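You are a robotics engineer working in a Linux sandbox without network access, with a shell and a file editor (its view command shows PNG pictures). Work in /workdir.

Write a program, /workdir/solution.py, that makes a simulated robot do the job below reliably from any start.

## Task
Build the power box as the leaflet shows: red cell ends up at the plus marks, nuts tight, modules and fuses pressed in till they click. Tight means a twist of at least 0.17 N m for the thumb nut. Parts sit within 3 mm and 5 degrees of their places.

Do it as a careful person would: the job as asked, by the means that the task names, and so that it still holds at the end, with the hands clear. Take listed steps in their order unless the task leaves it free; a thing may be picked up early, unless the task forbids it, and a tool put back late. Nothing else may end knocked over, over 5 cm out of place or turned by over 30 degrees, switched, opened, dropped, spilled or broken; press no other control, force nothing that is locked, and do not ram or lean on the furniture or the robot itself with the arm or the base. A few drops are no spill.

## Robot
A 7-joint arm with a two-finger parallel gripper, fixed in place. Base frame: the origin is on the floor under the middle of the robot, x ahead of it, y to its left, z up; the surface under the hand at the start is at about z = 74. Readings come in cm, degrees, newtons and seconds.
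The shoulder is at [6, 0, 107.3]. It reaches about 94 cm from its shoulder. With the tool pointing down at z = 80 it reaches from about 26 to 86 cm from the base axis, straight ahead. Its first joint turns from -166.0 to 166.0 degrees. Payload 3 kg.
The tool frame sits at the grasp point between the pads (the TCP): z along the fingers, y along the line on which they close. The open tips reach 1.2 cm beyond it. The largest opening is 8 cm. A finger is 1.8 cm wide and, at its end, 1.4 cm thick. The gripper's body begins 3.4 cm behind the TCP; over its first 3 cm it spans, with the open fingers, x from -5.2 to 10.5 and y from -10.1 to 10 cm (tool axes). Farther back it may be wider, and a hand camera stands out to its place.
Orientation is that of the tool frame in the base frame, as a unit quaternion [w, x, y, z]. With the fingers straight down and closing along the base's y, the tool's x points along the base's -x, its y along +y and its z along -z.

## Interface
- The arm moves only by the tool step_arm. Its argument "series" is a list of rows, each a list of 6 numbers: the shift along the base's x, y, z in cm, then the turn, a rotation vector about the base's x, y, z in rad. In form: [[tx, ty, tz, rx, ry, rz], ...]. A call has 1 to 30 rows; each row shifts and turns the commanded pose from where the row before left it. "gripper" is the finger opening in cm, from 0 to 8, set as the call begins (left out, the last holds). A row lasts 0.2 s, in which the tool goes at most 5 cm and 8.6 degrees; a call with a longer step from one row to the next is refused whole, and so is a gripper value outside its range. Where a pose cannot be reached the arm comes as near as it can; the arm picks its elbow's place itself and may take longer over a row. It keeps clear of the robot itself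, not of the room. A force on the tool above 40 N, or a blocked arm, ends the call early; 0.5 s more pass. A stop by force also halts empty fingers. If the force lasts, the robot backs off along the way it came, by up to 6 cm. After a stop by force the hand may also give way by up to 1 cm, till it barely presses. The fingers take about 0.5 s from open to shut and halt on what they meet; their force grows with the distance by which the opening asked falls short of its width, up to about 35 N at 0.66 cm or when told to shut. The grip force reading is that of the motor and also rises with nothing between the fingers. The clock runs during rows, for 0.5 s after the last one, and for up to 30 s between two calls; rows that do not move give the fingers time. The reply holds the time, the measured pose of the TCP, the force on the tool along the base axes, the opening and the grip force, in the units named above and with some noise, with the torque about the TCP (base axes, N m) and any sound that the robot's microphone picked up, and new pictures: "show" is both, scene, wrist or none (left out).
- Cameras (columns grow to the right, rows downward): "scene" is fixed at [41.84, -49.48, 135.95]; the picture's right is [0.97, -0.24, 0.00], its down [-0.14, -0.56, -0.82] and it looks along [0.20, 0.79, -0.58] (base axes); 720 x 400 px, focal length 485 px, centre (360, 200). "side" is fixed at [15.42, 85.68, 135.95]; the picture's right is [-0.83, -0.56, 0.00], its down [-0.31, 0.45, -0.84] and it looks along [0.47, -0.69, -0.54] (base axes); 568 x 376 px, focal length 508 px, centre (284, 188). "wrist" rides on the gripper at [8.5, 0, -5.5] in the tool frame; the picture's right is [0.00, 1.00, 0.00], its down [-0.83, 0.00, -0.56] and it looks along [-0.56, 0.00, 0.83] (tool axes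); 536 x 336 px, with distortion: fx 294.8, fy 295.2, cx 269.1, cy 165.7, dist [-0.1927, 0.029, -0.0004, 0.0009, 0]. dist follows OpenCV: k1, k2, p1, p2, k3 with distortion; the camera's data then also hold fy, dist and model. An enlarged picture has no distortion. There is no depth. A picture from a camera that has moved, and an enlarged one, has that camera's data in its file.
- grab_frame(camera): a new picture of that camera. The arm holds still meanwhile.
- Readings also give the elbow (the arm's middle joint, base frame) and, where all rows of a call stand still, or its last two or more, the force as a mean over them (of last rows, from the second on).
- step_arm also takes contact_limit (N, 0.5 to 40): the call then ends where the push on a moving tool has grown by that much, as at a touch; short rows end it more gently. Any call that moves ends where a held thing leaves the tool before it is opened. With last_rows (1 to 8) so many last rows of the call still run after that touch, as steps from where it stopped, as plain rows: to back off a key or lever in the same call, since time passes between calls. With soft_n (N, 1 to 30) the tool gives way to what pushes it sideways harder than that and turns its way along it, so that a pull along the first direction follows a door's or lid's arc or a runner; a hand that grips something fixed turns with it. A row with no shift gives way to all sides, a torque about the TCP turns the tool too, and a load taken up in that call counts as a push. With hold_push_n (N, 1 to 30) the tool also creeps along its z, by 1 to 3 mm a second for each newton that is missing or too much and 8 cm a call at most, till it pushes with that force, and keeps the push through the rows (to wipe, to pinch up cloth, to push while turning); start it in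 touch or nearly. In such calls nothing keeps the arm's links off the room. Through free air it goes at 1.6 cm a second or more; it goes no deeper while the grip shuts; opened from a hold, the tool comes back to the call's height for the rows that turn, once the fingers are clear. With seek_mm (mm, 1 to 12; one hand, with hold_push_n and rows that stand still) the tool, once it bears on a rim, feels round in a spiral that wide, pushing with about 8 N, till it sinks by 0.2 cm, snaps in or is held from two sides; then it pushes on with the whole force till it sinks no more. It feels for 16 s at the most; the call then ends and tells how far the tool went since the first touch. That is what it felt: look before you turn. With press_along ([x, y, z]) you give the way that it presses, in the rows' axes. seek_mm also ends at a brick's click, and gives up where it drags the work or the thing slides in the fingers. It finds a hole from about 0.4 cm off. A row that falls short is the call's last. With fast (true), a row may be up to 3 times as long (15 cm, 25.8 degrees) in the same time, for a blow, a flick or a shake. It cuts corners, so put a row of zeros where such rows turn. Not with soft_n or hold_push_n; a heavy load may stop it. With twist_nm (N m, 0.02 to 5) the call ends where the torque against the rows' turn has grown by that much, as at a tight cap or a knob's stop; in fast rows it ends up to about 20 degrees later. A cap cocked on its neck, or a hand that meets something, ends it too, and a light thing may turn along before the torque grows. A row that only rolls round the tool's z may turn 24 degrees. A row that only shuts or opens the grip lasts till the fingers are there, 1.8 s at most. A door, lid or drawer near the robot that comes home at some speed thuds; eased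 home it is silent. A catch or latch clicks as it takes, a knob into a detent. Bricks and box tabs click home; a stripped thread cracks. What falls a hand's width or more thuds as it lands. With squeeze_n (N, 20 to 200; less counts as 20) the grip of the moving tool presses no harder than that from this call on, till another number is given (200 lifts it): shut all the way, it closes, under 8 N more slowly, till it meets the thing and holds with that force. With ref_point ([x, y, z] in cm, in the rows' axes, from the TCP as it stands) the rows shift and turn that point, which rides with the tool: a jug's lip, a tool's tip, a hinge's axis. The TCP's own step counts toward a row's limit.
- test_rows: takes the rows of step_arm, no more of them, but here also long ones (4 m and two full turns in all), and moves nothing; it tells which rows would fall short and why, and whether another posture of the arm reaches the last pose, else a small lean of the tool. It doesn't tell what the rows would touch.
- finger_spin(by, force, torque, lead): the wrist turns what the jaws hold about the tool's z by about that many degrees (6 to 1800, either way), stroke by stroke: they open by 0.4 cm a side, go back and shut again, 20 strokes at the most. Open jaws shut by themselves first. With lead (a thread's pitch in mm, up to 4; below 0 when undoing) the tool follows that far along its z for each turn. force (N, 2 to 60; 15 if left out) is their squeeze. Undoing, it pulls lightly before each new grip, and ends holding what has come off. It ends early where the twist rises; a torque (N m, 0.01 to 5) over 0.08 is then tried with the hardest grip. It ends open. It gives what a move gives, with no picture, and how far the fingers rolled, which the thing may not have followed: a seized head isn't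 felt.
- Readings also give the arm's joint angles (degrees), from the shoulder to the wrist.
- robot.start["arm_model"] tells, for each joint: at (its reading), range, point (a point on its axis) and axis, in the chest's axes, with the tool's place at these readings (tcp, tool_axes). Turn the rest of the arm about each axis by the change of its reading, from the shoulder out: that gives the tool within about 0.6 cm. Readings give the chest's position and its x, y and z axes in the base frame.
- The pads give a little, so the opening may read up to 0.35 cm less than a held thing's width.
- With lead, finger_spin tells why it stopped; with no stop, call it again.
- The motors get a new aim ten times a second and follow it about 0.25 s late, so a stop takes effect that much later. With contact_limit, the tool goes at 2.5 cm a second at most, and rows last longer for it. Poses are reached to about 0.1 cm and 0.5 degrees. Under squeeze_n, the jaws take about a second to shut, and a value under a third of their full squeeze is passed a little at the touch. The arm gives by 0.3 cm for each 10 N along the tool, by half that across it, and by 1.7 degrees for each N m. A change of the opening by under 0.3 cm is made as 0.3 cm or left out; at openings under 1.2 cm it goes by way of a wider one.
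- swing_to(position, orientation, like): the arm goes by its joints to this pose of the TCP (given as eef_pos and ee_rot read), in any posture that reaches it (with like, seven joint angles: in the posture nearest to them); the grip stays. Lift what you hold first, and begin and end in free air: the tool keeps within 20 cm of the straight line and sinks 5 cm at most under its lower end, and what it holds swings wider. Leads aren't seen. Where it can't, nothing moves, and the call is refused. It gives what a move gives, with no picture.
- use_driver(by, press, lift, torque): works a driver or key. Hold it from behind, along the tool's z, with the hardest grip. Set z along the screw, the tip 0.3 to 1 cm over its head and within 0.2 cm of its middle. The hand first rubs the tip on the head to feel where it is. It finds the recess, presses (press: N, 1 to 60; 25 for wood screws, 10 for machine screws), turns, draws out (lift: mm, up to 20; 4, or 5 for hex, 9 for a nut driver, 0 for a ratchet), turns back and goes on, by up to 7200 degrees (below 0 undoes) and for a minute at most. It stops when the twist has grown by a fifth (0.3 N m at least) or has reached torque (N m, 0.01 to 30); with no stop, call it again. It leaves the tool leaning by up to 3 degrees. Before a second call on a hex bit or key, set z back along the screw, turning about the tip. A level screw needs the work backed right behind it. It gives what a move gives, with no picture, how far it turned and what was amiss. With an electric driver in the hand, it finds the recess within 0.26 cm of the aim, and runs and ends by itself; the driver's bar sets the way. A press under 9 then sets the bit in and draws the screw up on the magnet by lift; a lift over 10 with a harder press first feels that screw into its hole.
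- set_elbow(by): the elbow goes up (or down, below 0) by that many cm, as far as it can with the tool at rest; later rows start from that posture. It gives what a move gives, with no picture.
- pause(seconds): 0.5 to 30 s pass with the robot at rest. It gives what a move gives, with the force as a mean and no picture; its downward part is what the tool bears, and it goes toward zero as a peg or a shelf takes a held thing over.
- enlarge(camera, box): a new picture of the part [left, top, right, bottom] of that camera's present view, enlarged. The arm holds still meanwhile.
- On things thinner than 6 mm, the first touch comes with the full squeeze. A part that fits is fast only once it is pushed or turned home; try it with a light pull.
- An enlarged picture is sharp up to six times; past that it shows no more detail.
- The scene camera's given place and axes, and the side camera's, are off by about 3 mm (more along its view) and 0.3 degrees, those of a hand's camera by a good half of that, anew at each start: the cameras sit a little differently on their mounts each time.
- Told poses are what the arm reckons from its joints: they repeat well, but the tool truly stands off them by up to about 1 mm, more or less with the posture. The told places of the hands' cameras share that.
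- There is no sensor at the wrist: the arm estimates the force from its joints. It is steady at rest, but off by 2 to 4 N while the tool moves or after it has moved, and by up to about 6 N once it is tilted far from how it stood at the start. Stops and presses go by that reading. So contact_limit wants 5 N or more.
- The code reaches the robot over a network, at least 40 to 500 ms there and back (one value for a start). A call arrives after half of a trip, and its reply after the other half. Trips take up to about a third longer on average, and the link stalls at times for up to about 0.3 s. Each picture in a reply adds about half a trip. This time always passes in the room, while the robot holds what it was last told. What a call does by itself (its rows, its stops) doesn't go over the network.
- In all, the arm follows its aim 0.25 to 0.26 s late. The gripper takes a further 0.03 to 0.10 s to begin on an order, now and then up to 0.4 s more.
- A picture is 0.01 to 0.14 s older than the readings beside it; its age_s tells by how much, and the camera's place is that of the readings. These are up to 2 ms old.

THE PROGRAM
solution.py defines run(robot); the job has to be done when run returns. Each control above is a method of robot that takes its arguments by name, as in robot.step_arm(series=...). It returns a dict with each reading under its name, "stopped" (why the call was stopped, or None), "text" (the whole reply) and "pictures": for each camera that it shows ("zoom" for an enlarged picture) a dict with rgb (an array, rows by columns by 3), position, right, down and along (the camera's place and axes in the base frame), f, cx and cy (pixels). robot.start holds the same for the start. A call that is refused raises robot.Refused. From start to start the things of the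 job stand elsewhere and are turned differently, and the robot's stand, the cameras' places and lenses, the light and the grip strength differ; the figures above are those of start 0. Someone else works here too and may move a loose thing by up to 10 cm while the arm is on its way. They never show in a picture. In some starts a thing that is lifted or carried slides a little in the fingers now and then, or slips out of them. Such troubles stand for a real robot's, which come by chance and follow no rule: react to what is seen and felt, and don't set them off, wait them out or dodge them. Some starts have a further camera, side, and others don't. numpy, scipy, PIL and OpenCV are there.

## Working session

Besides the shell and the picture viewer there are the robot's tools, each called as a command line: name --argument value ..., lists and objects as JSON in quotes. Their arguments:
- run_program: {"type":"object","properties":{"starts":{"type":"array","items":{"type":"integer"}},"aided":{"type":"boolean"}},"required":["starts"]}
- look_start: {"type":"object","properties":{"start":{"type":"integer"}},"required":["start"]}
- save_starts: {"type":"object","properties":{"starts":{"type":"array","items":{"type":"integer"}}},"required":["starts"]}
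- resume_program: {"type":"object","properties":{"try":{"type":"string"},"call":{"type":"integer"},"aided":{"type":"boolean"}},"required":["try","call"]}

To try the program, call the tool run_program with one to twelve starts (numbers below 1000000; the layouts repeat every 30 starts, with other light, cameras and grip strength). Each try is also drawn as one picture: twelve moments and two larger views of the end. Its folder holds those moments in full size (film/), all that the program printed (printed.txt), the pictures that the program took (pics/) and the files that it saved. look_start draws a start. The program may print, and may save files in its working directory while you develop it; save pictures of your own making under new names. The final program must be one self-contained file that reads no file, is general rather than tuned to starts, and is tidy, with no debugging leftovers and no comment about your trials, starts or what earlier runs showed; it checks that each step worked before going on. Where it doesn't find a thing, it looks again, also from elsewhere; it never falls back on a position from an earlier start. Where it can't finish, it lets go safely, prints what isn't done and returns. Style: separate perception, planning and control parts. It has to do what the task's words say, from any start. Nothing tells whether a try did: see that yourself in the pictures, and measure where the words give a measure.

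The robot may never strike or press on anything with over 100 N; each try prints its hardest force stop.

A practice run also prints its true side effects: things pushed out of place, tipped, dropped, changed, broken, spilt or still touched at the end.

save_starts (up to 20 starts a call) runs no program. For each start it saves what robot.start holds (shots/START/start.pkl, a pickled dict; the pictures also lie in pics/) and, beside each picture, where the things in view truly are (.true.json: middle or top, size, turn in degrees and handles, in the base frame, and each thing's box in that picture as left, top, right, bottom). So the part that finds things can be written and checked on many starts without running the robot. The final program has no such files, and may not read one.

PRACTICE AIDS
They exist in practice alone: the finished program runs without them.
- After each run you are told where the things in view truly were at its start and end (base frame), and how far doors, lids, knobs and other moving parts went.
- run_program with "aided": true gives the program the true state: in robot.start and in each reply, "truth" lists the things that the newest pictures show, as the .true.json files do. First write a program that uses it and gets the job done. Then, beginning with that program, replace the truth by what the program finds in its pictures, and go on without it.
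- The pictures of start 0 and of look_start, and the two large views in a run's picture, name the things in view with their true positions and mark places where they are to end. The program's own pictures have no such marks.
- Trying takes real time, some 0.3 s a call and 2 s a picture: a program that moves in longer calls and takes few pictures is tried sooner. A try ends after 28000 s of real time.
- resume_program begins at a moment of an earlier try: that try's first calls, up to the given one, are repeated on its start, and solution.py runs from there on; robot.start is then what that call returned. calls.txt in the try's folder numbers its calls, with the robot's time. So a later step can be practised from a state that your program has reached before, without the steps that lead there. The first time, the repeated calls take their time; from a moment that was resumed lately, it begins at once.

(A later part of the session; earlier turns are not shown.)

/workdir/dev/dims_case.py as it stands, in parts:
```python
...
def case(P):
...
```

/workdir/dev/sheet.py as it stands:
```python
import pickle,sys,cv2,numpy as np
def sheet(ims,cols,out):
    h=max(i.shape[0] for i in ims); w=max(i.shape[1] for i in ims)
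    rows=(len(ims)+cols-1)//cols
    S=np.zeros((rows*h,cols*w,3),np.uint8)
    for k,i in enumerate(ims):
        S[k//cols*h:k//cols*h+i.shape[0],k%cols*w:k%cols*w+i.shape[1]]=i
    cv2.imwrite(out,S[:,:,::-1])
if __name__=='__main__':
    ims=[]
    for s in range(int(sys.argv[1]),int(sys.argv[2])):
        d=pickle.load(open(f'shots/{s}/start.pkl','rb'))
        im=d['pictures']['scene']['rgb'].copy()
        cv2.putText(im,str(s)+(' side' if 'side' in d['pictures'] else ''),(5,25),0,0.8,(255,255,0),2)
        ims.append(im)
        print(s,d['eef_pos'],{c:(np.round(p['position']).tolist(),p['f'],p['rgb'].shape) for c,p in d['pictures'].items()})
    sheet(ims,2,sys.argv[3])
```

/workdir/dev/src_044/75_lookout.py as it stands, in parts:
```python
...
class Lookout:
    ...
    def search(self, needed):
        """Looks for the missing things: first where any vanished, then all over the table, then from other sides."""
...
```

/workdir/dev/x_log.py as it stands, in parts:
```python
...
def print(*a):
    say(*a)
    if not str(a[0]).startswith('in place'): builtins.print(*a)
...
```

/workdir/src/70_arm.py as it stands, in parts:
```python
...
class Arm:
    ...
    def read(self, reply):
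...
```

```bash
cd /workdir && awk -F'[][ ]' '$2>=195 && $2<=700' runs/053_start1339/log.txt | grep -v '^\[[0-9]* [0-9]*s\]        ' | cut -c1-210 | head -220
```

```text
[198 416s] PLAN thumb nut [53.5, 31.9, 74.9] HOME yaw 15>15 pitch -0>0 w 2.45 open 4.45 level 14 true-est [-0.06, 0.09, -0.12] tilt 0/0 dyaw 0
[201 425s]  hover corr [0.08, 0.0] [np.float64(1.0)] true-est [0.02, 0.07, -0.12] tilt 0/0 dyaw 0
[204 430s]  gap 2.24 [0.8, -0.2, -0.7]
[206 434s]  hold: nominal true-est [-0.02, -0.01, 0.08] tilt 1/0 dyaw 0
[206 434s]     tight [-0.01, -0.01, 0.03] [-0.0, -0.1, 0.0] sup 0.97 true-est [-0.01, -0.0, 0.05] tilt 1/0 dyaw 0
[206 434s]    case [-0.01, 0.04, -0.01] sup 1.0 true-est [-0.06, 0.07, -0.04] tilt 0/0 dyaw -0
[207 436s]  ease_in True calls 1 [0.07, 0.05, 0.16] [-0.3, 0.1, -1.4]
[208 439s]  thread [0.11, 0.04, -0.03, 0.51, -0.35, -59.4] [2.6, 0.7, 6.7] None
[209 458s]    ! fingers rolled: 50.0
[209 458s]    ! stopped: the grip shut on nothing
[209 458s]  spin 0.0 ['fingers rolled: 50.0', 'stopped: the grip shut on nothing'] [67.02, 33.93, 86.78] [-0.2, 0.3, -1.4]
[210 460s]    ! fingers rolled: 0.0
[210 460s]    ! stopped: the jaws are shut, and hold nothing
[210 460s]  spin 0.0 ['fingers rolled: 0.0', 'stopped: the jaws are shut, and hold nothing'] [67.02, 33.93, 86.78] [0.1, 0.5, -1.4]
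[212 461s]    case [0.03, -0.04, -0.03] sup 0.87 true-est [-0.09, 0.11, -0.04] tilt 0/0 dyaw -0
[215 464s]    case [-0.02, -0.04, 0.0] sup 1.0 true-est [-0.07, 0.15, -0.04] tilt 0/0 dyaw -0
[217 468s]    case [-0.04, 0.08, -0.12] sup 0.81 true-est [-0.02, 0.07, -0.04] tilt 0/0 dyaw -0
[217 468s] setback: a thumb nut is not in its place
[225 479s]  scene + [('thumb nut', [53.0, 73.0, 75.0])] - []
[228 483s] PLAN thumb nut [50.8, 37.9, 74.9] HOME yaw 30>15 pitch -0>0 w 2.45 open 4.45 level 14 true-est [-0.06, 0.15, -0.12] tilt 0/0 dyaw 0
[231 492s]  hover corr [0.08, 0.0] [np.float64(1.0)] true-est [0.01, 0.12, -0.12] tilt 0/0 dyaw 0
[234 498s]  gap 2.34 [1.1, 0.9, -1.4]
[236 501s]  hold: nominal true-est [-0.14, 0.02, 0.06] tilt 0/0 dyaw 0
[236 501s]     tight [-0.02, 0.01, 0.02] [0.0, -0.1, 0.0] sup 0.88 true-est [-0.11, 0.02, 0.04] tilt 0/0 dyaw 0
[236 501s]    case [-0.04, 0.04, -0.04] sup 1.0 true-est [-0.04, 0.06, -0.04] tilt 0/0 dyaw -0
[237 504s]  ease_in True calls 1 [0.01, 0.02, -0.0] [-0.1, 1.5, 0.7]
[238 506s]  thread [0.01, 0.05, -0.03, 0.11, -0.05, -59.61] [-2.4, 1.1, 3.6] None
[239 564s]    ! fingers rolled: 900.0
[240 622s]    ! fingers rolled: 900.0
[241 665s]    ! fingers rolled: 325.0
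[241 665s]    ! stopped: the twist at the wrist rose to the torque asked for
[241 665s]  spin 0.35 ['fingers rolled: 325.0', 'stopped: the twist at the wrist rose to the torque asked for'] [66.98, 33.96, 86.53] [-0.7, 0.7, -1.8]
[242 677s]    ! fingers rolled: 2.0
[242 677s]    ! stopped: the twist at the wrist rose to the torque asked for
[242 677s]  spin 0.35 ['fingers rolled: 2.0', 'stopped: the twist at the wrist rose to the torque asked for'] [66.99, 33.96, 86.54] [-0.6, 0.6, -1.1]
[244 678s]    case [0.03, -0.01, -0.03] sup 1.0 true-est [0.03, 0.07, -0.04] tilt 0/0 dyaw -0
[244 678s]  inspect [-0.07, 0.0] sup 1.0 true-est [-0.02, 0.05, -0.05] tilt 0/0 dyaw 0
[244 678s] in place: a thumb nut
[248 682s] PLAN drag thumb nut [52.9, 73.1, 75.3] [-1.5, -2.6, 0.0] pitch 24
[251 706s]  hover corr [0.08, 0.07] [np.float64(0.89)] true-est [0.13, 0.21, -0.21] tilt 90/90 dyaw 0
[258 718s]  scene + [('thumb nut', [53.0, 73.0, 75.0])] - [('thumb nut', [51.0, 70.0, 75.0])]
[259 718s] PLAN drag thumb nut [52.9, 73.1, 75.3] [-1.5, -2.6, 0.0] pitch 24
[262 742s]  hover corr [0.08, 0.88] [np.float64(0.91)] true-est [0.13, 0.21, -0.21] tilt 90/90 dyaw 0
[269 755s]  scene + [('thumb nut', [52.0, 73.0, 75.0])] - [('thumb nut', [51.0, 70.0, 75.0])]
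[270 755s] PLAN thumb nut [52.2, 72.6, 75.3] stage [46.0, 56.0] yaw 71>-225 pitch 30>-48 w 2.45 open 4.45 level 4 true-est [0.04, -0.24, -0.21] tilt 47/90 dyaw 0
[273 770s]  scene + [] - [('thumb nut', [52.0, 73.0, 75.0])]
[273 770s] setback: the thumb nut is not where it was
[276 775s]  scene + [('thumb nut', [52.0, 73.0, 75.0])] - []
[278 778s]  scene + [] - [('thumb nut', [52.0, 73.0, 75.0])]
[278 778s] setback: a thumb nut is not where it was
[280 782s]  scene + [('thumb nut', [52.0, 73.0, 75.0])] - []
[282 784s]  scene + [] - [('thumb nut', [52.0, 73.0, 75.0])]
[282 784s] setback: a thumb nut is not where it was
[284 787s]  scene + [('thumb nut', [52.0, 73.0, 75.0])] - []
[286 789s]  scene + [] - [('thumb nut', [52.0, 73.0, 75.0])]
[286 789s] setback: a thumb nut is not where it was
[288 792s]  scene + [('thumb nut', [52.0, 73.0, 75.0])] - []
[290 794s]  scene + [] - [('thumb nut', [52.0, 73.0, 75.0])]
[290 794s] setback: a thumb nut is not where it was
[292 797s]  scene + [('thumb nut', [52.0, 73.0, 75.0])] - []
[295 799s]  scene + [] - [('thumb nut', [52.0, 72.0, 75.0])]
[295 799s] setback: a thumb nut is not where it was
[297 802s]  scene + [('thumb nut', [52.0, 73.0, 75.0])] - []
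[300 805s] PLAN thumb nut [52.2, 72.5, 74.9] stage [46.0, 56.0] yaw 45>45 pitch 24>24 w 2.45 open 4.45 level 4 true-est [-0.04, -0.08, 0.18] tilt 47/0 dyaw 0
[302 815s]  hover corr [0.0, 0.0] [] true-est [-0.04, -0.08, 0.18] tilt 47/0 dyaw 0
[305 821s]  gap 2.4 [0.5, 0.7, -0.9]
[308 824s]  hold: nominal true-est [0.05, -0.16, -0.22] tilt 49/0 dyaw 0
[308 824s]     tight [-0.03, -0.0, -0.01] [-0.0, 0.0, 0.0] sup 0.14 true-est [0.08, -0.16, -0.21] tilt 49/0 dyaw 0
[309 829s]  release: tool-goal [0.04, -0.05, -0.03, -0.04, -0.21, -0.35] [1.2, 0.0, 0.4]
[315 837s]  scene + [('thumb nut', [46.0, 56.0, 75.0])] - []
[318 839s] PLAN thumb nut [46.0, 55.8, 74.9] HOME yaw 45>15 pitch -0>0 w 2.45 open 4.45 level 14 true-est [-0.03, -0.12, 0.18] tilt 47/0 dyaw 0
[321 848s]  scene + [] - [('thumb nut', [46.0, 56.0, 75.0])]
[321 848s] setback: the thumb nut is not where it was
[324 852s]  scene + [('thumb nut', [46.0, 56.0, 75.0])] - []
[327 856s]  scene + [] - [('thumb nut', [46.0, 56.0, 75.0])]
[327 856s] setback: a thumb nut is not where it was
[329 860s]  scene + [('thumb nut', [46.0, 56.0, 75.0])] - []
[332 864s] PLAN thumb nut [46.0, 55.8, 74.9] HOME yaw -255>75 pitch -0>-0 w 2.45 open 4.45 level 15 true-est [-0.02, -0.14, 0.18] tilt 47/0 dyaw 0
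[334 875s]  hover corr [0.0, 0.0] [] true-est [-0.02, -0.14, 0.18] tilt 47/0 dyaw 0
[337 881s]  gap 2.21 [0.1, -0.5, -0.4]
[340 886s]  hold: nominal true-est [0.05, 0.01, -0.13] tilt 46/0 dyaw 0
[340 886s]     tight [0.05, -0.0, 0.03] [-0.0, 0.0, -0.0] sup 0.24 true-est [0.01, 0.02, -0.16] tilt 46/0 dyaw 0
[340 886s] setback: a thumb nut has slid in the fingers
[347 910s]  hold: nominal true-est [0.17, -0.01, -0.15] tilt 47/0 dyaw 0
[347 910s]     tight [0.05, -0.0, 0.03] [0.0, 0.1, -0.0] sup 0.27 true-est [0.12, -0.01, -0.18] tilt 47/0 dyaw 0
[348 914s]  release: tool-goal [-0.0, 0.07, -0.05, 0.32, 0.16, 0.29] [0.0, -0.4, 0.4]
[360 930s]  scene + [('thumb nut', [52.0, 30.0, 75.0])] - []
[362 935s]  scene + [('thumb nut', [52.0, 30.0, 75.0])] - [('thumb nut', [52.0, 30.0, 75.0])]
[363 935s]  scene + [] - [('thumb nut', [52.0, 30.0, 75.0])]
[363 935s] setback: a thumb nut is not where it was
[365 938s]  scene + [('thumb nut', [52.0, 30.0, 75.0])] - []
[368 941s] PLAN thumb nut [52.1, 30.1, 74.9] HOME yaw -210>-210 pitch -0>-0 w 2.45 open 4.45 level 14 true-est [-0.19, 0.04, 0.18] tilt 47/0 dyaw 0
[371 951s]  hover corr [0.07, 0.0] [np.float64(0.75)] true-est [-0.15, -0.02, 0.18] tilt 47/0 dyaw 0
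[374 957s]  gap 2.5 [0.1, -0.5, -1.8]
[376 961s]  hold: nominal true-est [-0.16, 0.14, -0.1] tilt 47/0 dyaw 0
[376 961s]     tight [-0.04, 0.01, -0.04] [0.0, -0.0, 0.0] sup 0.31 true-est [-0.12, 0.13, -0.06] tilt 47/0 dyaw 0
[376 961s] setback: a thumb nut has slid in the fingers
[383 986s]  hold: nominal true-est [-0.11, 0.19, -0.13] tilt 46/0 dyaw 0
[383 986s]     tight [-0.01, 0.0, -0.01] [-0.0, -0.2, 0.1] sup 0.36 true-est [-0.1, 0.18, -0.12] tilt 46/0 dyaw 0
[385 991s]  release: tool-goal [0.07, -0.04, 0.01, -0.18, -0.09, -0.11] [0.0, -0.2, -1.2]
[392 999s] PLAN thumb nut [52.1, 29.9, 74.9] HOME yaw -15>-15 pitch -0>0 w 2.45 open 4.45 level 14 true-est [-0.02, 0.31, 0.18] tilt 47/0 dyaw 0
[395 1008s]  hover corr [0.0, 0.0] [np.float64(0.69)] true-est [-0.02, 0.31, 0.18] tilt 47/0 dyaw 0
[398 1015s]  gap 2.43 [0.0, 1.2, -0.7]
[400 1018s]  hold: nominal true-est [0.07, 0.2, -0.14] tilt 47/0 dyaw 0
[400 1018s]     tight [0.02, -0.01, -0.01] [-0.1, -0.0, -0.0] sup 0.23 true-est [0.05, 0.21, -0.13] tilt 47/0 dyaw 0
[400 1018s] setback: a thumb nut has slid in the fingers
[407 1041s]  hold: nominal true-est [-0.01, 0.25, -0.17] tilt 48/0 dyaw 0
[407 1041s]     tight [0.01, -0.04, -0.06] [-0.2, -0.3, 0.0] sup 0.39 true-est [-0.02, 0.29, -0.11] tilt 48/1 dyaw 0
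[409 1045s]  release: tool-goal [0.01, -0.02, 0.05, 0.72, -0.39, 0.04] [0.3, 0.3, -1.7]
[416 1054s] PLAN thumb nut [52.0, 30.0, 74.9] HOME yaw -0>0 pitch -0>0 w 2.45 open 4.45 level 14 true-est [-0.06, 0.22, 0.18] tilt 47/0 dyaw 0
[419 1064s]  hover corr [0.0, 0.0] [np.float64(0.58), np.float64(0.0)] true-est [-0.06, 0.22, 0.18] tilt 47/0 dyaw 0
[422 1071s]  gap 2.34 [0.0, 0.9, -0.5]
[424 1074s]  hold: nominal true-est [0.1, 0.2, -0.13] tilt 46/0 dyaw 0
[424 1074s]     tight [-0.08, -0.01, -0.06] [-0.0, -0.0, 0.0] sup 0.28 true-est [0.18, 0.21, -0.08] tilt 46/0 dyaw 0
[424 1074s] setback: a thumb nut has slid in the fingers
[431 1097s]  hold: nominal true-est [0.08, 0.16, -0.14] tilt 46/0 dyaw 0
[431 1097s]     tight [-0.04, -0.02, -0.07] [-0.1, -0.2, -0.0] sup 0.35 true-est [0.12, 0.19, -0.07] tilt 46/0 dyaw 0
[432 1101s]  release: tool-goal [0.02, -0.01, -0.01, -0.34, -0.04, -0.18] [-1.1, -0.5, 0.0]
[438 1109s]  scene + [('thumb nut', [52.0, 30.0, 75.0])] - []
[441 1113s]  scene + [] - [('thumb nut', [52.0, 30.0, 75.0])]
[441 1113s] setback: a thumb nut is not where it was
[443 1117s]  scene + [('thumb nut', [52.0, 30.0, 75.0])] - []
[446 1119s] PLAN thumb nut [52.0, 29.9, 74.9] HOME yaw 15>15 pitch -0>0 w 2.45 open 4.45 level 14 true-est [-0.11, 0.29, 0.18] tilt 47/0 dyaw 0
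[449 1127s]  hover corr [0.0, 0.0] [np.float64(0.61)] true-est [-0.11, 0.29, 0.18] tilt 47/0 dyaw 0
[452 1133s]  gap 2.34 [-0.5, 1.0, -1.4]
[454 1137s]  hold: nominal true-est [-0.0, 0.16, -0.19] tilt 46/0 dyaw 0
[454 1137s]     tight [-0.09, 0.0, -0.06] [-0.0, 0.0, -0.0] sup 0.28 true-est [0.09, 0.16, -0.13] tilt 46/0 dyaw 0
[454 1137s] setback: a thumb nut has slid in the fingers
[461 1160s]  hold: nominal true-est [0.01, 0.23, -0.15] tilt 46/0 dyaw 0
[461 1160s]     tight [-0.12, -0.02, -0.08] [-0.0, -0.0, -0.0] sup 0.32 true-est [0.13, 0.25, -0.07] tilt 46/0 dyaw 0
[462 1164s]  release: tool-goal [0.1, 0.02, -0.02, -0.24, 0.08, 0.29] [-0.4, 0.0, 0.6]
[468 1171s]  scene + [('thumb nut', [52.0, 30.0, 75.0])] - []
[471 1174s]  scene + [] - [('thumb nut', [52.0, 30.0, 75.0])]
[471 1174s] setback: a thumb nut is not where it was
[473 1177s]  scene + [('thumb nut', [52.0, 30.0, 75.0])] - []
[476 1180s] PLAN thumb nut [52.1, 30.0, 74.9] HOME yaw 15>15 pitch -0>0 w 2.45 open 4.45 level 14 true-est [0.01, 0.23, 0.18] tilt 47/0 dyaw 0
[479 1190s]  hover corr [0.0, 0.0] [np.float64(0.59)] true-est [0.01, 0.23, 0.18] tilt 47/0 dyaw 0
[482 1195s]  gap 2.34 [0.1, 0.9, -1.3]
[484 1199s]  hold: nominal true-est [-0.04, 0.17, -0.17] tilt 46/0 dyaw 0
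[484 1199s]     tight [-0.08, 0.02, -0.05] [0.0, 0.0, 0.0] sup 0.26 true-est [0.05, 0.15, -0.12] tilt 46/0 dyaw 0
[484 1199s] setback: a thumb nut has slid in the fingers
[491 1222s]  hold: nominal true-est [-0.0, 0.18, -0.13] tilt 46/0 dyaw 0
[491 1222s]     tight [-0.12, -0.02, -0.08] [-0.1, -0.0, 0.0] sup 0.33 true-est [0.12, 0.2, -0.05] tilt 46/0 dyaw 0
[492 1226s]  release: tool-goal [-0.06, 0.04, -0.02, 0.26, -0.2, 0.06] [-0.4, 0.4, -0.1]
[498 1233s]  scene + [('thumb nut', [52.0, 30.0, 75.0])] - []
[500 1237s]  scene + [] - [('thumb nut', [52.0, 30.0, 75.0])]
[500 1237s] setback: a thumb nut is not where it was
[502 1241s]  scene + [('thumb nut', [52.0, 30.0, 75.0])] - []
[505 1243s] PLAN thumb nut [52.0, 30.0, 74.9] HOME yaw 0>0 pitch -0>0 w 2.45 open 4.45 level 14 true-est [-0.11, 0.22, 0.18] tilt 47/0 dyaw 0
[508 1252s]  scene + [] - [('thumb nut', [52.0, 30.0, 75.0])]
[508 1252s] setback: the thumb nut is not where it was
[511 1255s]  scene + [('thumb nut', [52.0, 30.0, 75.0])] - []
[514 1258s] PLAN thumb nut [52.0, 30.0, 74.9] HOME yaw -15>-15 pitch -0>0 w 2.45 open 4.45 level 14 true-est [-0.11, 0.19, 0.18] tilt 47/0 dyaw 0
[516 1268s]  hover corr [0.0, 0.0] [] true-est [-0.11, 0.19, 0.18] tilt 47/0 dyaw 0
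[519 1274s]  gap 2.4 [-0.3, -0.4, -1.6]
[521 1278s]  hold: nominal true-est [0.24, 0.21, -0.11] tilt 49/0 dyaw 0
[521 1278s]     tight [0.0, 0.0, 0.01] [0.0, 0.0, 0.0] sup 0.23 true-est [0.24, 0.2, -0.12] tilt 49/0 dyaw 0
[521 1278s] setback: a thumb nut has slid in the fingers
[528 1300s]  hold: nominal true-est [0.2, 0.15, -0.19] tilt 49/0 dyaw 0
[528 1300s]     tight [0.03, 0.03, 0.04] [0.1, 0.0, -0.0] sup 0.22 true-est [0.17, 0.12, -0.23] tilt 49/0 dyaw 0
[529 1304s]  release: tool-goal [0.07, -0.04, -0.0, 0.1, 0.13, -0.29] [-0.4, 0.7, -0.8]
[535 1312s]  scene + [('thumb nut', [52.0, 30.0, 75.0])] - []
[538 1314s] PLAN thumb nut [52.0, 29.8, 74.9] HOME yaw -0>0 pitch -0>0 w 2.45 open 4.45 level 14 true-est [-0.23, 0.25, 0.18] tilt 47/0 dyaw 0
[541 1323s]  scene + [] - [('thumb nut', [52.0, 30.0, 75.0])]
[541 1323s] setback: the thumb nut is not where it was
[544 1327s]  scene + [('thumb nut', [52.0, 30.0, 75.0])] - []
[547 1331s] PLAN thumb nut [52.0, 29.9, 74.9] HOME yaw -15>-15 pitch -0>0 w 2.45 open 4.45 level 14 true-est [-0.19, 0.18, 0.18] tilt 47/0 dyaw 0
[549 1342s]  hover corr [0.0, 0.0] [] true-est [-0.19, 0.18, 0.18] tilt 47/0 dyaw 0
[552 1348s]  gap 2.53 [0.8, -0.3, -1.2]
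[554 1351s]  hold: nominal true-est [0.19, 0.14, -0.13] tilt 47/0 dyaw 0
[554 1351s]     tight [-0.08, -0.02, -0.04] [-0.1, 0.1, -0.0] sup 0.45 true-est [0.27, 0.16, -0.09] tilt 47/0 dyaw 0
[554 1351s]    case [-0.09, 0.04, 0.06] sup 0.99 true-est [0.07, 0.06, -0.04] tilt 0/0 dyaw -0
[555 1354s]  ease_in True calls 1 [0.0, 0.1, 0.2] [0.1, -1.1, -1.0]
[556 1356s]  thread [0.16, -0.01, 0.01, -0.09, -0.21, -59.57] [2.7, 1.2, 6.8] None
[557 1375s]    ! fingers rolled: 30.0
[557 1375s]    ! stopped: the grip shut on nothing
[557 1375s]  spin 0.0 ['fingers rolled: 30.0', 'stopped: the grip shut on nothing'] [67.03, 28.31, 86.53] [0.1, 0.8, -1.2]
[558 1427s]    ! fingers rolled: 900.0
[559 1488s]    ! fingers rolled: 890.0
[560 1549s]    ! fingers rolled: 900.0
[561 1610s]    ! fingers rolled: 900.0
[561 1610s]  spin 0.0 ['fingers rolled: 900.0'] [66.98, 28.25, 86.6] [0.6, 0.0, -2.0]
[563 1611s]    case [-0.04, -0.02, 0.05] sup 1.0 true-est [0.01, 0.08, -0.04] tilt 0/0 dyaw -0
[566 1617s]    case [0.04, -0.07, 0.05] sup 0.99 true-est [-0.03, 0.15, -0.04] tilt 0/0 dyaw -0
[568 1621s]    case [-0.04, 0.04, -0.03] sup 0.81 true-est [0.01, 0.12, -0.04] tilt 0/0 dyaw -0
[568 1621s] setback: a thumb nut is not in its place
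[570 1623s]  scene + [('thumb nut', [77.0, 39.0, 75.0])] - []
[573 1628s] PLAN drag thumb nut [77.0, 39.3, 75.3] [-6.0, 10.4, 0.0] pitch -6
[576 1646s]  hover corr [0.12, 1.24] [np.float64(0.82), np.float64(0.03)] true-est [-0.17, -0.01, -0.21] tilt 90/90 dyaw 0
[583 1668s]  scene + [('thumb nut', [75.0, 41.0, 75.0])] - [('thumb nut', [71.0, 50.0, 75.0])]
[583 1668s] setback: a thumb nut is not where it was
[586 1672s] PLAN thumb nut [75.5, 41.4, 74.9] stage [58.0, 44.0] yaw -165>-195 pitch -6>-6 w 2.45 open 4.45 level 10 true-est [0.05, 0.1, -0.12] tilt 180/180 dyaw 0
[589 1704s]  hover corr [0.11, 0.0] [np.float64(0.9), np.float64(0.0)] true-est [-0.04, 0.03, -0.12] tilt 180/180 dyaw 0
[592 1710s]  gap 2.18 [-0.8, -0.5, 2.7]
[595 1716s]  hold: nominal true-est [-0.06, 0.05, 0.09] tilt 180/180 dyaw 0
[595 1716s]     tight [0.03, 0.06, 0.09] [-0.2, 0.2, -0.0] sup 1.0 true-est [-0.08, -0.01, 0.0] tilt 180/180 dyaw 0
[597 1720s]  release: tool-goal [-0.02, -0.02, -0.05, -0.19, -0.49, 0.4] [0.1, 0.3, -1.3]
[604 1730s] PLAN thumb nut [57.9, 44.0, 74.9] stage [58.0, 45.0] yaw -0>-255 pitch 30>-48 w 2.45 open 4.45 level 9 true-est [-0.0, 0.11, -0.12] tilt 180/180 dyaw 0
[607 1754s]  hover corr [0.22, 0.0] [np.float64(0.9), np.float64(0.0)] true-est [0.2, 0.04, -0.12] tilt 180/180 dyaw 0
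[610 1760s]  gap 2.27 [2.8, 0.3, 0.6]
[613 1768s]  hold: nominal true-est [-0.17, -0.06, 0.13] tilt 102/102 dyaw 0
[613 1768s]     tight [-0.01, -0.02, 0.13] [-0.2, 0.6, 0.3] sup 1.0 true-est [-0.16, -0.04, 0.01] tilt 102/101 dyaw 0
[615 1772s]  release: tool-goal [0.01, 0.08, -0.01, -0.68, -0.59, -0.42] [0.5, 0.6, -1.7]
[621 1781s]  scene + [('thumb nut', [58.0, 44.0, 75.0])] - []
[624 1784s] PLAN thumb nut [57.9, 44.2, 75.3] stage [56.0, 45.0] yaw -254>76 pitch -6>-6 w 2.45 open 4.45 level 4 true-est [0.01, 0.19, -0.21] tilt 90/90 dyaw 0
[627 1797s]  hover corr [0.1, 0.28] [np.float64(0.87)] true-est [-0.09, 0.2, -0.21] tilt 90/90 dyaw 0
[630 1803s]  gap 2.18 [-0.8, 0.2, -1.3]
[633 1806s]  hold: nominal true-est [-0.1, 0.04, 0.25] tilt 90/90 dyaw 0
[633 1806s]     tight [0.03, 0.02, 0.12] [-0.0, -0.1, 0.0] sup 0.85 true-est [-0.14, 0.02, 0.13] tilt 90/90 dyaw 0
[635 1810s]  release: tool-goal [-0.05, 0.06, -0.09, -0.02, -0.18, 0.19] [-0.4, -0.8, -0.3]
[642 1817s] PLAN thumb nut [55.9, 44.0, 75.3] stage [56.0, 44.0] yaw 76>-255 pitch 18>-48 w 2.45 open 4.45 level 4 true-est [0.13, 0.17, -0.21] tilt 90/90 dyaw 0
[645 1830s]  hover corr [0.1, 1.48] [np.float64(0.92)] true-est [0.08, 0.26, -0.21] tilt 90/90 dyaw 0
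[648 1836s]  gap 2.18 [-0.8, 1.0, 1.2]
[651 1840s]  hold: nominal true-est [-0.18, 0.02, 0.26] tilt 24/24 dyaw 0
[651 1840s]     tight [0.12, 0.0, 0.06] [-0.0, 0.0, -0.0] sup 0.65 true-est [-0.29, 0.02, 0.2] tilt 24/24 dyaw 0
[651 1840s]     slid [-0.17, 0.0, 0.32] [0.0, -5.8, 0.1] sup 0.88 true-est [-0.01, 0.02, -0.06] tilt 24/30 dyaw 0
[653 1844s]  release: tool-goal [0.04, -0.1, -0.12, 5.79, 1.48, 0.16] [-0.3, -0.2, -1.3]
[659 1853s]  scene + [('thumb nut', [56.0, 44.0, 75.0])] - []
[662 1856s] PLAN thumb nut [55.8, 44.5, 74.9] HOME yaw -180>-195 pitch -0>-0 w 2.45 open 4.45 level 15 true-est [-0.04, 0.1, -0.12] tilt 0/0 dyaw 0
[665 1868s]  hover corr [0.12, 0.0] [np.float64(1.0)] true-est [-0.15, 0.06, -0.12] tilt 0/0 dyaw 0
```

```bash
cd /workdir && cat > dev/t_thread.py <<'EOF'
import glob,re,sys,ast
import numpy as np
rows=[]
for f in sorted(glob.glob('runs/0[345]*_start*/log.txt')):
    L=open(f).read().splitlines(); nut=False; cur=None; hold=case=None
    for l in L:
        if 'PLAN' in l: nut='thumb nut' in l and 'HOME' in l
        if not nut: continue
        if ' tight ' in l or ' slid [' in l: hold=re.search(r'true-est (\[.*?\])',l)
        if ' case [' in l: case=re.search(r'true-est (\[.*?\])',l)
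        m=re.search(r'ease_in (\w+) calls (\d+) (\[.*?\]) (\[.*?\])',l)
        if m: cur=dict(run=f.split('/')[1],call=l.split()[0],ok=m[1],n=m[2],off=ast.literal_eval(m[3]),F=m[4],hold=hold and hold[1],case=case and case[1],th='',rolled=[]); rows.append(cur)
        m=re.search(r'thread (\[.*?\]) (\[.*?\])',l)
        if m and cur: cur['th']=str(ast.literal_eval(m[1])[:3])+m[2]
        m=re.search(r'! fingers rolled: ([\d.]+)',l)
        if m and cur: cur['rolled'].append(float(m[1]))
z=np.array([r['off'][2] for r in rows]); print(len(z),np.percentile(z,[0,5,25,50,75,90,95,100]).round(2))
for r in sorted(rows,key=lambda r:-r['off'][2])[:22]: print(r['run'],r['call'],r['n'],r['off'],r['hold'],r['case'],r['th'],sum(r['rolled']))
print()
for r in rows:
    if r['th']: print(r['run'],r['call'],r['off'],r['th'],sum(r['rolled']))
EOF
python3 dev/t_thread.py
```

```text
144 [-0.14 -0.07 -0.04 -0.03  0.    0.04  0.15  0.2 ]
037_start13 [212 1 [0.02, -0.03, 0.2] [-0.06, 0.01, 0.07] [-0.1, 0.0, -0.04]  2130.0
053_start1339 [555 1 [0.0, 0.1, 0.2] [0.27, 0.16, -0.09] [0.07, 0.06, -0.04] [0.16, -0.01, 0.01][2.7, 1.2, 6.8] 3620.0
038_start17 [162 1 [0.01, -0.0, 0.19] [-0.07, 0.05, 0.12] [0.07, 0.04, -0.05]  2507.0
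037_start11 [182 1 [0.01, 0.05, 0.18] [-0.03, 0.04, -0.03] [0.09, 0.0, 0.0]  2247.0
039_start62 [199 1 [0.14, 0.04, 0.18] [-0.02, -0.01, 0.09] [-0.06, 0.03, -0.05]  2193.0
038_start15 [165 1 [-0.07, -0.01, 0.17] [-0.13, 0.1, 0.09] [-0.03, 0.1, -0.13]  2194.0
053_start1339 [207 1 [0.07, 0.05, 0.16] [-0.01, -0.0, 0.05] [-0.06, 0.07, -0.04] [0.11, 0.04, -0.03][2.6, 0.7, 6.7] 50.0
039_start91 [242 1 [-0.0, -0.05, 0.15] [-0.23, -0.07, 0.02] [0.09, -0.07, -0.04]  2224.0
039_start127 [190 1 [0.04, -0.01, 0.14] [-0.1, -0.04, 0.06] [-0.02, -0.01, -0.02]  2329.0
042_start151 [360 1 [0.03, -0.03, 0.14] [-0.18, -0.01, 0.14] [-0.02, 0.11, -0.11]  2223.0
044_start585 [160 1 [-0.01, 0.01, 0.13] [-0.07, -0.01, 0.02] [0.01, 0.05, -0.06]  2231.0
049_start678 [183 1 [-0.05, -0.01, 0.12] [-0.09, -0.04, 0.09] [0.04, -0.02, -0.03] [0.05, 0.02, 0.0][-0.3, -2.7, 5.1] 2227.0
044_start678 [181 1 [0.02, 0.08, 0.07] [-0.11, -0.1, 0.1] [0.02, -0.01, -0.03]  2494.0
043_start307 [211 1 [0.05, 0.02, 0.04] [-0.02, 0.01, 0.05] [0.05, -0.05, -0.11]  2118.0
044_start554 [178 1 [-0.01, 0.01, 0.04] [-0.04, -0.07, 0.02] [-0.01, -0.02, -0.06]  2184.0
044_start585 [180 1 [0.04, 0.08, 0.04] [-0.08, -0.02, 0.02] [-0.03, 0.06, -0.06]  2186.0
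043_start462 [172 1 [0.03, 0.03, 0.03] [-0.14, 0.07, 0.08] [0.01, 0.05, -0.07]  2215.0
043_start493 [205 1 [-0.02, -0.02, 0.03] [-0.13, 0.02, 0.08] [0.07, 0.04, -0.07]  2252.0
043_start104 [181 1 [-0.01, 0.01, 0.02] [0.01, 0.05, 0.18] [-0.05, 0.01, -0.1]  2184.0
043_start180 [178 1 [-0.02, 0.01, 0.02] [-0.05, 0.01, 0.13] [0.05, -0.0, -0.07]  2217.0
044_start616 [176 1 [-0.03, 0.01, 0.02] [-0.14, 0.03, 0.07] [0.04, 0.02, -0.07]  2253.0
053_start1050 [191 1 [0.09, 0.07, 0.02] [-0.04, 0.02, 0.05] [-0.07, 0.09, -0.03] [-0.03, -0.1, 0.02][-0.3, -1.2, 7.4] 2225.0

049_start1001 [161 [0.04, 0.01, -0.04] [0.01, 0.0, -0.03][-1.7, 0.5, 5.7] 2323.0
049_start1001 [181 [0.01, -0.01, -0.06] [-0.18, 0.03, -0.01][-2.3, -0.3, 5.2] 2075.0
049_start1033 [202 [-0.0, -0.01, -0.06] [0.15, 0.05, -0.01][2.5, -0.9, 8.2] 2222.0
049_start1033 [223 [0.01, 0.02, -0.04] [-0.08, -0.19, -0.04][-2.2, -3.8, 5.9] 2406.0
049_start523 [196 [-0.06, -0.01, -0.0] [0.1, 0.02, -0.02][-0.1, 0.7, 6.4] 2185.0
049_start523 [217 [0.02, 0.03, -0.01] [0.02, -0.07, -0.03][-0.9, 0.0, 5.8] 2113.0
049_start678 [183 [-0.05, -0.01, 0.12] [0.05, 0.02, 0.0][-0.3, -2.7, 5.1] 2227.0
049_start678 [203 [0.0, -0.04, -0.04] [-0.02, -0.01, -0.01][-2.3, -2.4, 5.4] 2186.0
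049_start721 [230 [-0.03, -0.0, -0.02] [0.01, 0.01, -0.02][-4.3, -1.5, 4.4] 2162.0
049_start721 [250 [-0.01, 0.02, -0.05] [0.09, 0.07, 0.0][0.3, 3.0, 6.7] 2106.0
049_start786 [168 [-0.02, -0.01, -0.03] [0.0, 0.0, -0.03][-2.4, 1.2, 7.2] 2152.0
049_start786 [188 [-0.06, -0.01, -0.03] [0.03, 0.04, -0.03][0.9, 1.3, 4.3] 2021.0
049_start812 [178 [-0.06, -0.01, -0.02] [0.1, 0.08, -0.03][-2.5, 3.2, 4.9] 2277.0
049_start812 [198 [-0.03, 0.05, -0.05] [0.09, 0.07, 0.0][0.7, 2.5, 5.9] 2107.0
049_start843 [193 [-0.02, 0.02, -0.01] [0.04, 0.09, -0.04][-0.1, 0.9, 5.3] 2166.0
049_start843 [213 [0.0, 0.04, -0.05] [0.11, 0.08, 0.0][-0.2, 0.6, 4.6] 2094.0
049_start874 [203 [0.01, -0.03, -0.05] [0.02, 0.01, -0.04][-1.6, 0.2, 5.2] 2153.0
049_start874 [223 [-0.03, 0.03, -0.01] [0.09, 0.07, -0.03][1.5, -1.3, 7.0] 2115.0
049_start905 [212 [-0.07, 0.01, -0.05] [0.16, 0.07, 0.0][2.5, 1.3, 5.4] 2147.0
049_start905 [232 [-0.04, 0.14, -0.03] [0.02, -0.04, -0.01][-1.2, 2.3, 5.6] 2077.0
049_start937 [190 [-0.04, -0.05, 0.01] [-0.15, 0.07, -0.01][-7.9, -2.6, 4.6] 2163.0
049_start937 [211 [0.03, 0.02, -0.05] [-0.03, 0.06, 0.01][-2.7, 0.6, 3.9] 2091.0
049_start969 [187 [0.02, -0.01, -0.03] [-0.05, 0.01, -0.02][-5.2, -1.3, 6.8] 2179.0
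049_start969 [207 [-0.08, 0.01, -0.04] [0.09, 0.05, -0.02][1.4, 0.2, 3.8] 2152.0
053_start1050 [191 [0.09, 0.07, 0.02] [-0.03, -0.1, 0.02][-0.3, -1.2, 7.4] 2225.0
053_start1050 [211 [-0.07, -0.01, -0.05] [0.0, 0.04, -0.01][-2.3, -1.6, 6.2] 2075.0
053_start1085 [213 [-0.01, 0.04, -0.01] [0.03, 0.03, -0.02][-2.8, 0.7, 5.7] 2244.0
053_start1085 [233 [-0.05, -0.01, -0.02] [0.01, 0.13, -0.03][-2.7, 3.1, 5.8] 2021.0
053_start1118 [200 [0.01, -0.03, -0.03] [0.02, 0.0, -0.02][-2.3, -0.2, 5.6] 2134.0
053_start1118 [220 [-0.01, -0.04, -0.04] [-0.05, 0.02, -0.01][-7.5, -2.8, 6.2] 2157.0
053_start1150 [215 [-0.02, 0.03, -0.04] [0.07, 0.1, 0.0][-2.2, 2.1, 5.4] 2133.0
053_start1150 [235 [-0.06, 0.03, -0.01] [0.02, 0.02, -0.03][-1.4, 1.9, 7.8] 2117.0
053_start1182 [191 [0.0, -0.03, -0.0] [-0.1, 0.06, -0.05][-5.3, 0.1, 4.7] 2150.0
053_start1182 [211 [0.02, 0.05, -0.01] [-0.01, 0.03, -0.02][-2.5, 2.2, 5.3] 2058.0
053_start1215 [158 [-0.03, -0.03, -0.05] [0.01, 0.05, -0.02][-1.5, -2.8, 6.5] 2116.0
053_start1215 [179 [0.01, 0.0, -0.04] [0.0, 0.01, -0.02][-0.8, -3.7, 5.2] 2151.0
053_start1246 [176 [0.02, -0.0, -0.06] [0.03, 0.03, -0.02][-1.3, 0.7, 6.8] 2205.0
053_start1246 [196 [-0.05, -0.03, -0.06] [0.06, 0.16, -0.02][0.9, 2.2, 6.3] 2104.0
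053_start1277 [160 [-0.03, -0.02, -0.02] [0.04, 0.07, -0.04][-1.6, 2.7, 4.9] 2135.0
053_start1277 [180 [-0.04, -0.05, -0.03] [0.03, 0.06, 0.0][1.1, 3.2, 6.3] 2135.0
053_start1308 [197 [0.01, -0.11, -0.04] [-0.04, -0.02, -0.02][-1.8, -1.0, 5.1] 2131.0
053_start1308 [217 [-0.01, 0.0, -0.04] [0.03, 0.03, -0.03][-1.0, 1.3, 6.3] 2124.0
053_start1339 [207 [0.07, 0.05, 0.16] [0.11, 0.04, -0.03][2.6, 0.7, 6.7] 50.0
053_start1339 [237 [0.01, 0.02, -0.0] [0.01, 0.05, -0.03][-2.4, 1.1, 3.6] 2127.0
053_start1339 [555 [0.0, 0.1, 0.2] [0.16, -0.01, 0.01][2.7, 1.2, 6.8] 3620.0
053_start1339 [672 [0.02, 0.0, -0.04] [-0.09, -0.1, -0.01][-5.4, -3.8, 6.4] 2147.0
053_start1351 [240 [0.01, -0.01, -0.04] [0.03, 0.03, -0.02][1.1, 1.5, 4.4] 2187.0
053_start1351 [260 [0.03, 0.02, 0.0] [0.05, 0.15, -0.01][1.5, 4.5, 4.9] 2085.0
053_start1389 [175 [0.01, 0.07, 0.01] [0.06, -0.07, -0.04][6.1, 0.7, 3.9] 2482.0
053_start1389 [195 [-0.0, -0.03, -0.04] [-0.02, 0.04, -0.03][2.4, 0.7, 6.1] 2104.0
```

```bash
cd /workdir && cat > solution.py <<'EOF'
import numpy as np
def run(robot):
    def show(tag,r):
        print(tag,np.round(r['eef_pos'],2),np.round(r['ft_force'],1),r['finger_gap'],r['stopped'],[l for l in r['text'].splitlines() if not l.startswith(('time','eef','ee_','ft_','torque','finger_gap','gripper_f','joint','elbow','chest'))])
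    show('start',robot.start)
    S=[0.0]*6
    show('seek',robot.step_arm(series=[S]*3,hold_push_n=8,seek_mm=4,press_along=[0,0,-1]))
    show('roll',robot.step_arm(series=[S]*3+[[0,0,0,0,0,-np.radians(10)]]*6,hold_push_n=6))
    show('pull',robot.step_arm(series=[[0,0,0.1,0,0,0]]*4))
    show('still',robot.step_arm(series=[S]*3))
    show('back',robot.step_arm(series=[[0,0,-0.1,0,0,0]]*2))
    show('spin',robot.finger_spin(by=200,force=15,torque=0.35,lead=1.0))
EOF
```

```text
(no output)
```

resume_program --try "053_start1339" --call 207

```text
start 1339: the program ran to its end; ended at 465 s after 6 calls; force stops 0; side effects: none; picture: runs/054_start1339/film.png
truly, at the start (base frame, cm): power box case middle [67.0, 25.4, 79.8], turned -90.0 degrees; battery cell middle [71.4, 43.5, 77.5], turned 22.0 degrees; battery cell middle [78.9, 43.5, 75.6], turned 24.0 degrees; battery cell middle [51.5, 51.3, 75.6], turned 135.0 degrees; battery cell middle [65.8, 46.1, 77.5], turned -4.0 degrees; copper link middle [45.5, 31.7, 74.6], turned -7.0 degrees; copper link middle [81.3, 20.6, 74.6], turned -6.0 degrees; clamp plate middle [53.1, 22.1, 74.5], turned -84.0 degrees; thumb nut middle [50.7, 38.0, 74.8], turned -63.0 degrees; thumb nut middle [53.4, 32.0, 74.8], turned 77.0 degrees; yellow fuse middle [70.2, 3.4, 74.4], turned -118.0 degrees; green fuse middle [66.7, -3.6, 76.1], turned -80.0 degrees; orange fuse middle [66.3, 8.6, 74.4], turned -38.0 degrees; usb module middle [77.9, 2.5, 76.0], turned 16.0 degrees; lamp module middle [81.2, 10.1, 76.0], turned -43.0 degrees
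truly, at the end (base frame, cm): power box case middle [67.0, 25.5, 79.8], turned -90.0 degrees; battery cell middle [64.7, 34.1, 79.0], turned 23.0 degrees; battery cell middle [69.3, 34.2, 79.0], turned 162.0 degrees; battery cell middle [64.7, 28.4, 79.0], turned -45.0 degrees; battery cell middle [69.4, 28.6, 79.0], turned -19.0 degrees; copper link middle [67.1, 28.5, 83.1], turned -90.0 degrees; copper link middle [67.0, 34.1, 83.1], turned 91.0 degrees; clamp plate middle [67.1, 31.3, 84.3], turned -90.0 degrees; thumb nut middle [50.7, 38.0, 74.8], turned -63.0 degrees; thumb nut middle [67.0, 34.1, 86.2], turned -177.0 degrees; yellow fuse middle [70.2, 3.4, 74.4], turned -118.0 degrees; green fuse middle [66.7, -3.6, 76.1], turned -80.0 degrees; orange fuse middle [66.3, 8.6, 74.4], turned -38.0 degrees; usb module middle [77.9, 2.5, 76.0], turned 16.0 degrees; lamp module middle [81.2, 10.1, 76.0], turned -43.0 degrees; power box leaflet middle [97.0, 20.7, 87.3], turned -92.0 degrees
start [67.04 33.99 87.07] [-0.3  0.1 -1.4] 2.3 stopped in row 7: the force on the tool changed by as much as was asked; the commanded pose now lies on the row's line, as far along as the tool got ["stopped in row 7: the force on the tool changed by as much as was asked; the commanded pose now lies on the row's line, as far along as the tool got"]
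seek [67.27 34.08 86.91] [-5.  -2.6  2.7] 2.18 stopped in row 3: it sank and bears again, or is held from two sides; the commanded pose is now the measured one ['mean force: [0.47, 1.3, 6.25]', 'the tool went since the first touch: [0.21, 0.09, -0.19]', 'stopped in row 3: it sank and bears again, or is held from two sides; the commanded pose is now the measured one']
roll [67.19 33.76 86.89] [-6.3 -9.1  5.5] 2.18 None []
pull [67.2  33.77 86.89] [-4.9 -7.8 -0.2] 2.18 None []
still [67.2  33.78 86.88] [-4.7 -7.4  0. ] 2.18 None ['mean force: [-4.65, -7.59, -0.11]']
back [67.2  33.78 86.88] [-6.8 -8.7  4. ] 2.18 None []
spin [67.02 34.05 86.8 ] [ 0.5  0.  -1.4] 3.49 None ['mean force: [0.14, 0.34, -1.63]', 'fingers rolled: 200.0', 'strokes: 2']
```

```bash
cd /workdir && grep -l "tilt 4[5-9]/" runs/0[3-5]*/log.txt; cat dev/t_upd.py; cat dev/lib.py; cat dev/ed.py; ls runs/053_start1339/upd*.pkl | sed 's/.*upd//;s/.pkl//' | tr '\n' ' '
```

```text
runs/053_start1339/log.txt
exec(open('/workdir/dev/lib.py').read())
# t_upd.py run call...: replays scene updates
def load(run,call):
    d=pickle.load(open(f'/workdir/runs/{run}/upd{int(call):04d}.pkl','rb')); st=d['before']; sc=scene_from(st)
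    pic,gap,truth=d['pic']; view=View(pic,gap,st['gain'],st['mount'])
    if d['held'] is not None: sc.held=sc.parts[d['held']]
    return sc,view,(sc.parts[d['doubted']] if d['doubted'] is not None else None),truth
if __name__=='__main__':
  ims=[]
  for a in sys.argv[1:]:
    run,call=a.split(':'); sc,view,doubted,truth=load(run,call); before={p:p.pose for p in sc.parts}
    sc.update(view,doubted); print(a,'doubted',doubted and doubted.kind.name)
    im=show(view)
    for p in sc.parts: overlay(im,view,p.kind.solids,p.pose,others=sc.bodies(view,p))
    cv2.putText(im,a,(3,14),0,0.5,(255,255,0),1); ims.append(im)
    ev=Evidence(view,sc.table); m=ev.members; k=np.where(m.max(-1)>0.5,m.argmax(-1)+1,0)
    ims.append(cv2.resize(PAL[k],im.shape[1::-1],interpolation=cv2.INTER_NEAREST))
  h=max(i.shape[0] for i in ims); w=max(i.shape[1] for i in ims); cols=4; S=np.zeros((-(-len(ims)//cols)*h,cols*w,3),np.uint8)
  for k,i in enumerate(ims): S[k//cols*h:k//cols*h+i.shape[0],k%cols*w:k%cols*w+i.shape[1]]=i
  Image.fromarray(cv2.resize(S,None,fx=.7,fy=.7,interpolation=cv2.INTER_AREA)).save('/workdir/view/a.png')
import glob,sys,pickle,time
sys.path.insert(0,'/workdir/dev')
for f in sorted(glob.glob('/workdir/src/*.py')): exec(compile(open(f).read(),f,'exec'))
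from sheet import sheet
PAL=np.array([(128,128,128),(0,0,0),(255,0,0),(255,128,0),(255,255,0),(0,200,0),(0,80,255),(255,255,255)],np.uint8)
def overlay(im,view,solids,where,col=(255,0,255),others=()):
    p,_,_,_=expected_edges(view,solids,where,others,3.0)
    for q in view.project(apply(where,p)): cv2.circle(im,tuple((q*16).round().astype(int)),8,col,-1,cv2.LINE_AA,4)
    return im
def show(view,k=1.3): return np.clip(view.rgb*k,0,255).astype(np.uint8).copy()
import json
from PIL import Image
KBY={k.name:k for k in KINDS}
def zoom_at(run,call):
    """the picture returned by a call of a full (not resumed) run"""
    calls=[l.split() for l in open(f'/workdir/runs/{run}/calls.txt')]
    en=[int(c[0]) for c in calls if 'enlarge' in c]
    f=sorted(glob.glob(f'/workdir/runs/{run}/pics/*_zoom.json'),key=lambda p:int(p.split('/')[-1].split('_')[0]))[en.index(call)]
    p=json.load(open(f)); p['rgb']=np.array(Image.open(f[:-5]+'.png').convert('RGB')); return p
def scene_from(st):
    sc=Scene(st['table']); sc.footprints=list(st['foot']); sc.log=[]
    for n,w,seat,sh in st['parts']:
        p=sc.case if n=='case' else Part(KBY[n],w); p.pose,p.seat,p.sharpness=w,seat,sh; sc.parts.append(p)
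    return sc
def rep(f,a,b,n=1):
    s=open('/workdir/'+f).read()
    assert s.count(a)>=1,(f,a)
    assert n==0 or s.count(a)==n,(f,a,s.count(a))
    open('/workdir/'+f,'w').write(s.replace(a,b))
0002 0013 0015 0017 0019 0021 0023 0025 0028 0041 0044 0057 0060 0074 0077 0092 0095 0108 0111 0124 0127 0140 0143 0157 0160 0172 0175 0182 0185 0197 0198 0201 0219 0221 0223 0225 0227 0228 0231 0247 0248 0251 0258 0259 0262 0269 0270 0273 0276 0278 0280 0282 0284 0286 0288 0290 0292 0294 0295 0297 0299 0300 0315 0317 0318 0321 0324 0326 0327 0329 0331 0332 0343 0354 0356 0358 0360 0362 0363 0365 0367 0368 0371 0379 0391 0392 0395 0403 0415 0416 0419 0427 0438 0440 0441 0443 0445 0446 0449 0457 0468 0470 0471 0473 0475 0476 0479 0487 0498 0500 0502 0504 0505 0508 0511 0513 0514 0524 0535 0537 0538 0541 0544 0546 0547 0570 0572 0573 0576 0583 0585 0586 0589 0603 0604 0607 0621 0623 0624 0627 0641 0642 0645 0659 0661 0662 0665 0682 0685 0710 0711 0714 0741 0742 0745 0767 0768 0771 0778 0779 0782 0796 0797 0800 0813 0814 0817 0839 0840 0843 0850 0851 0854 0868 0869 0872 0885 0886 0889 
```

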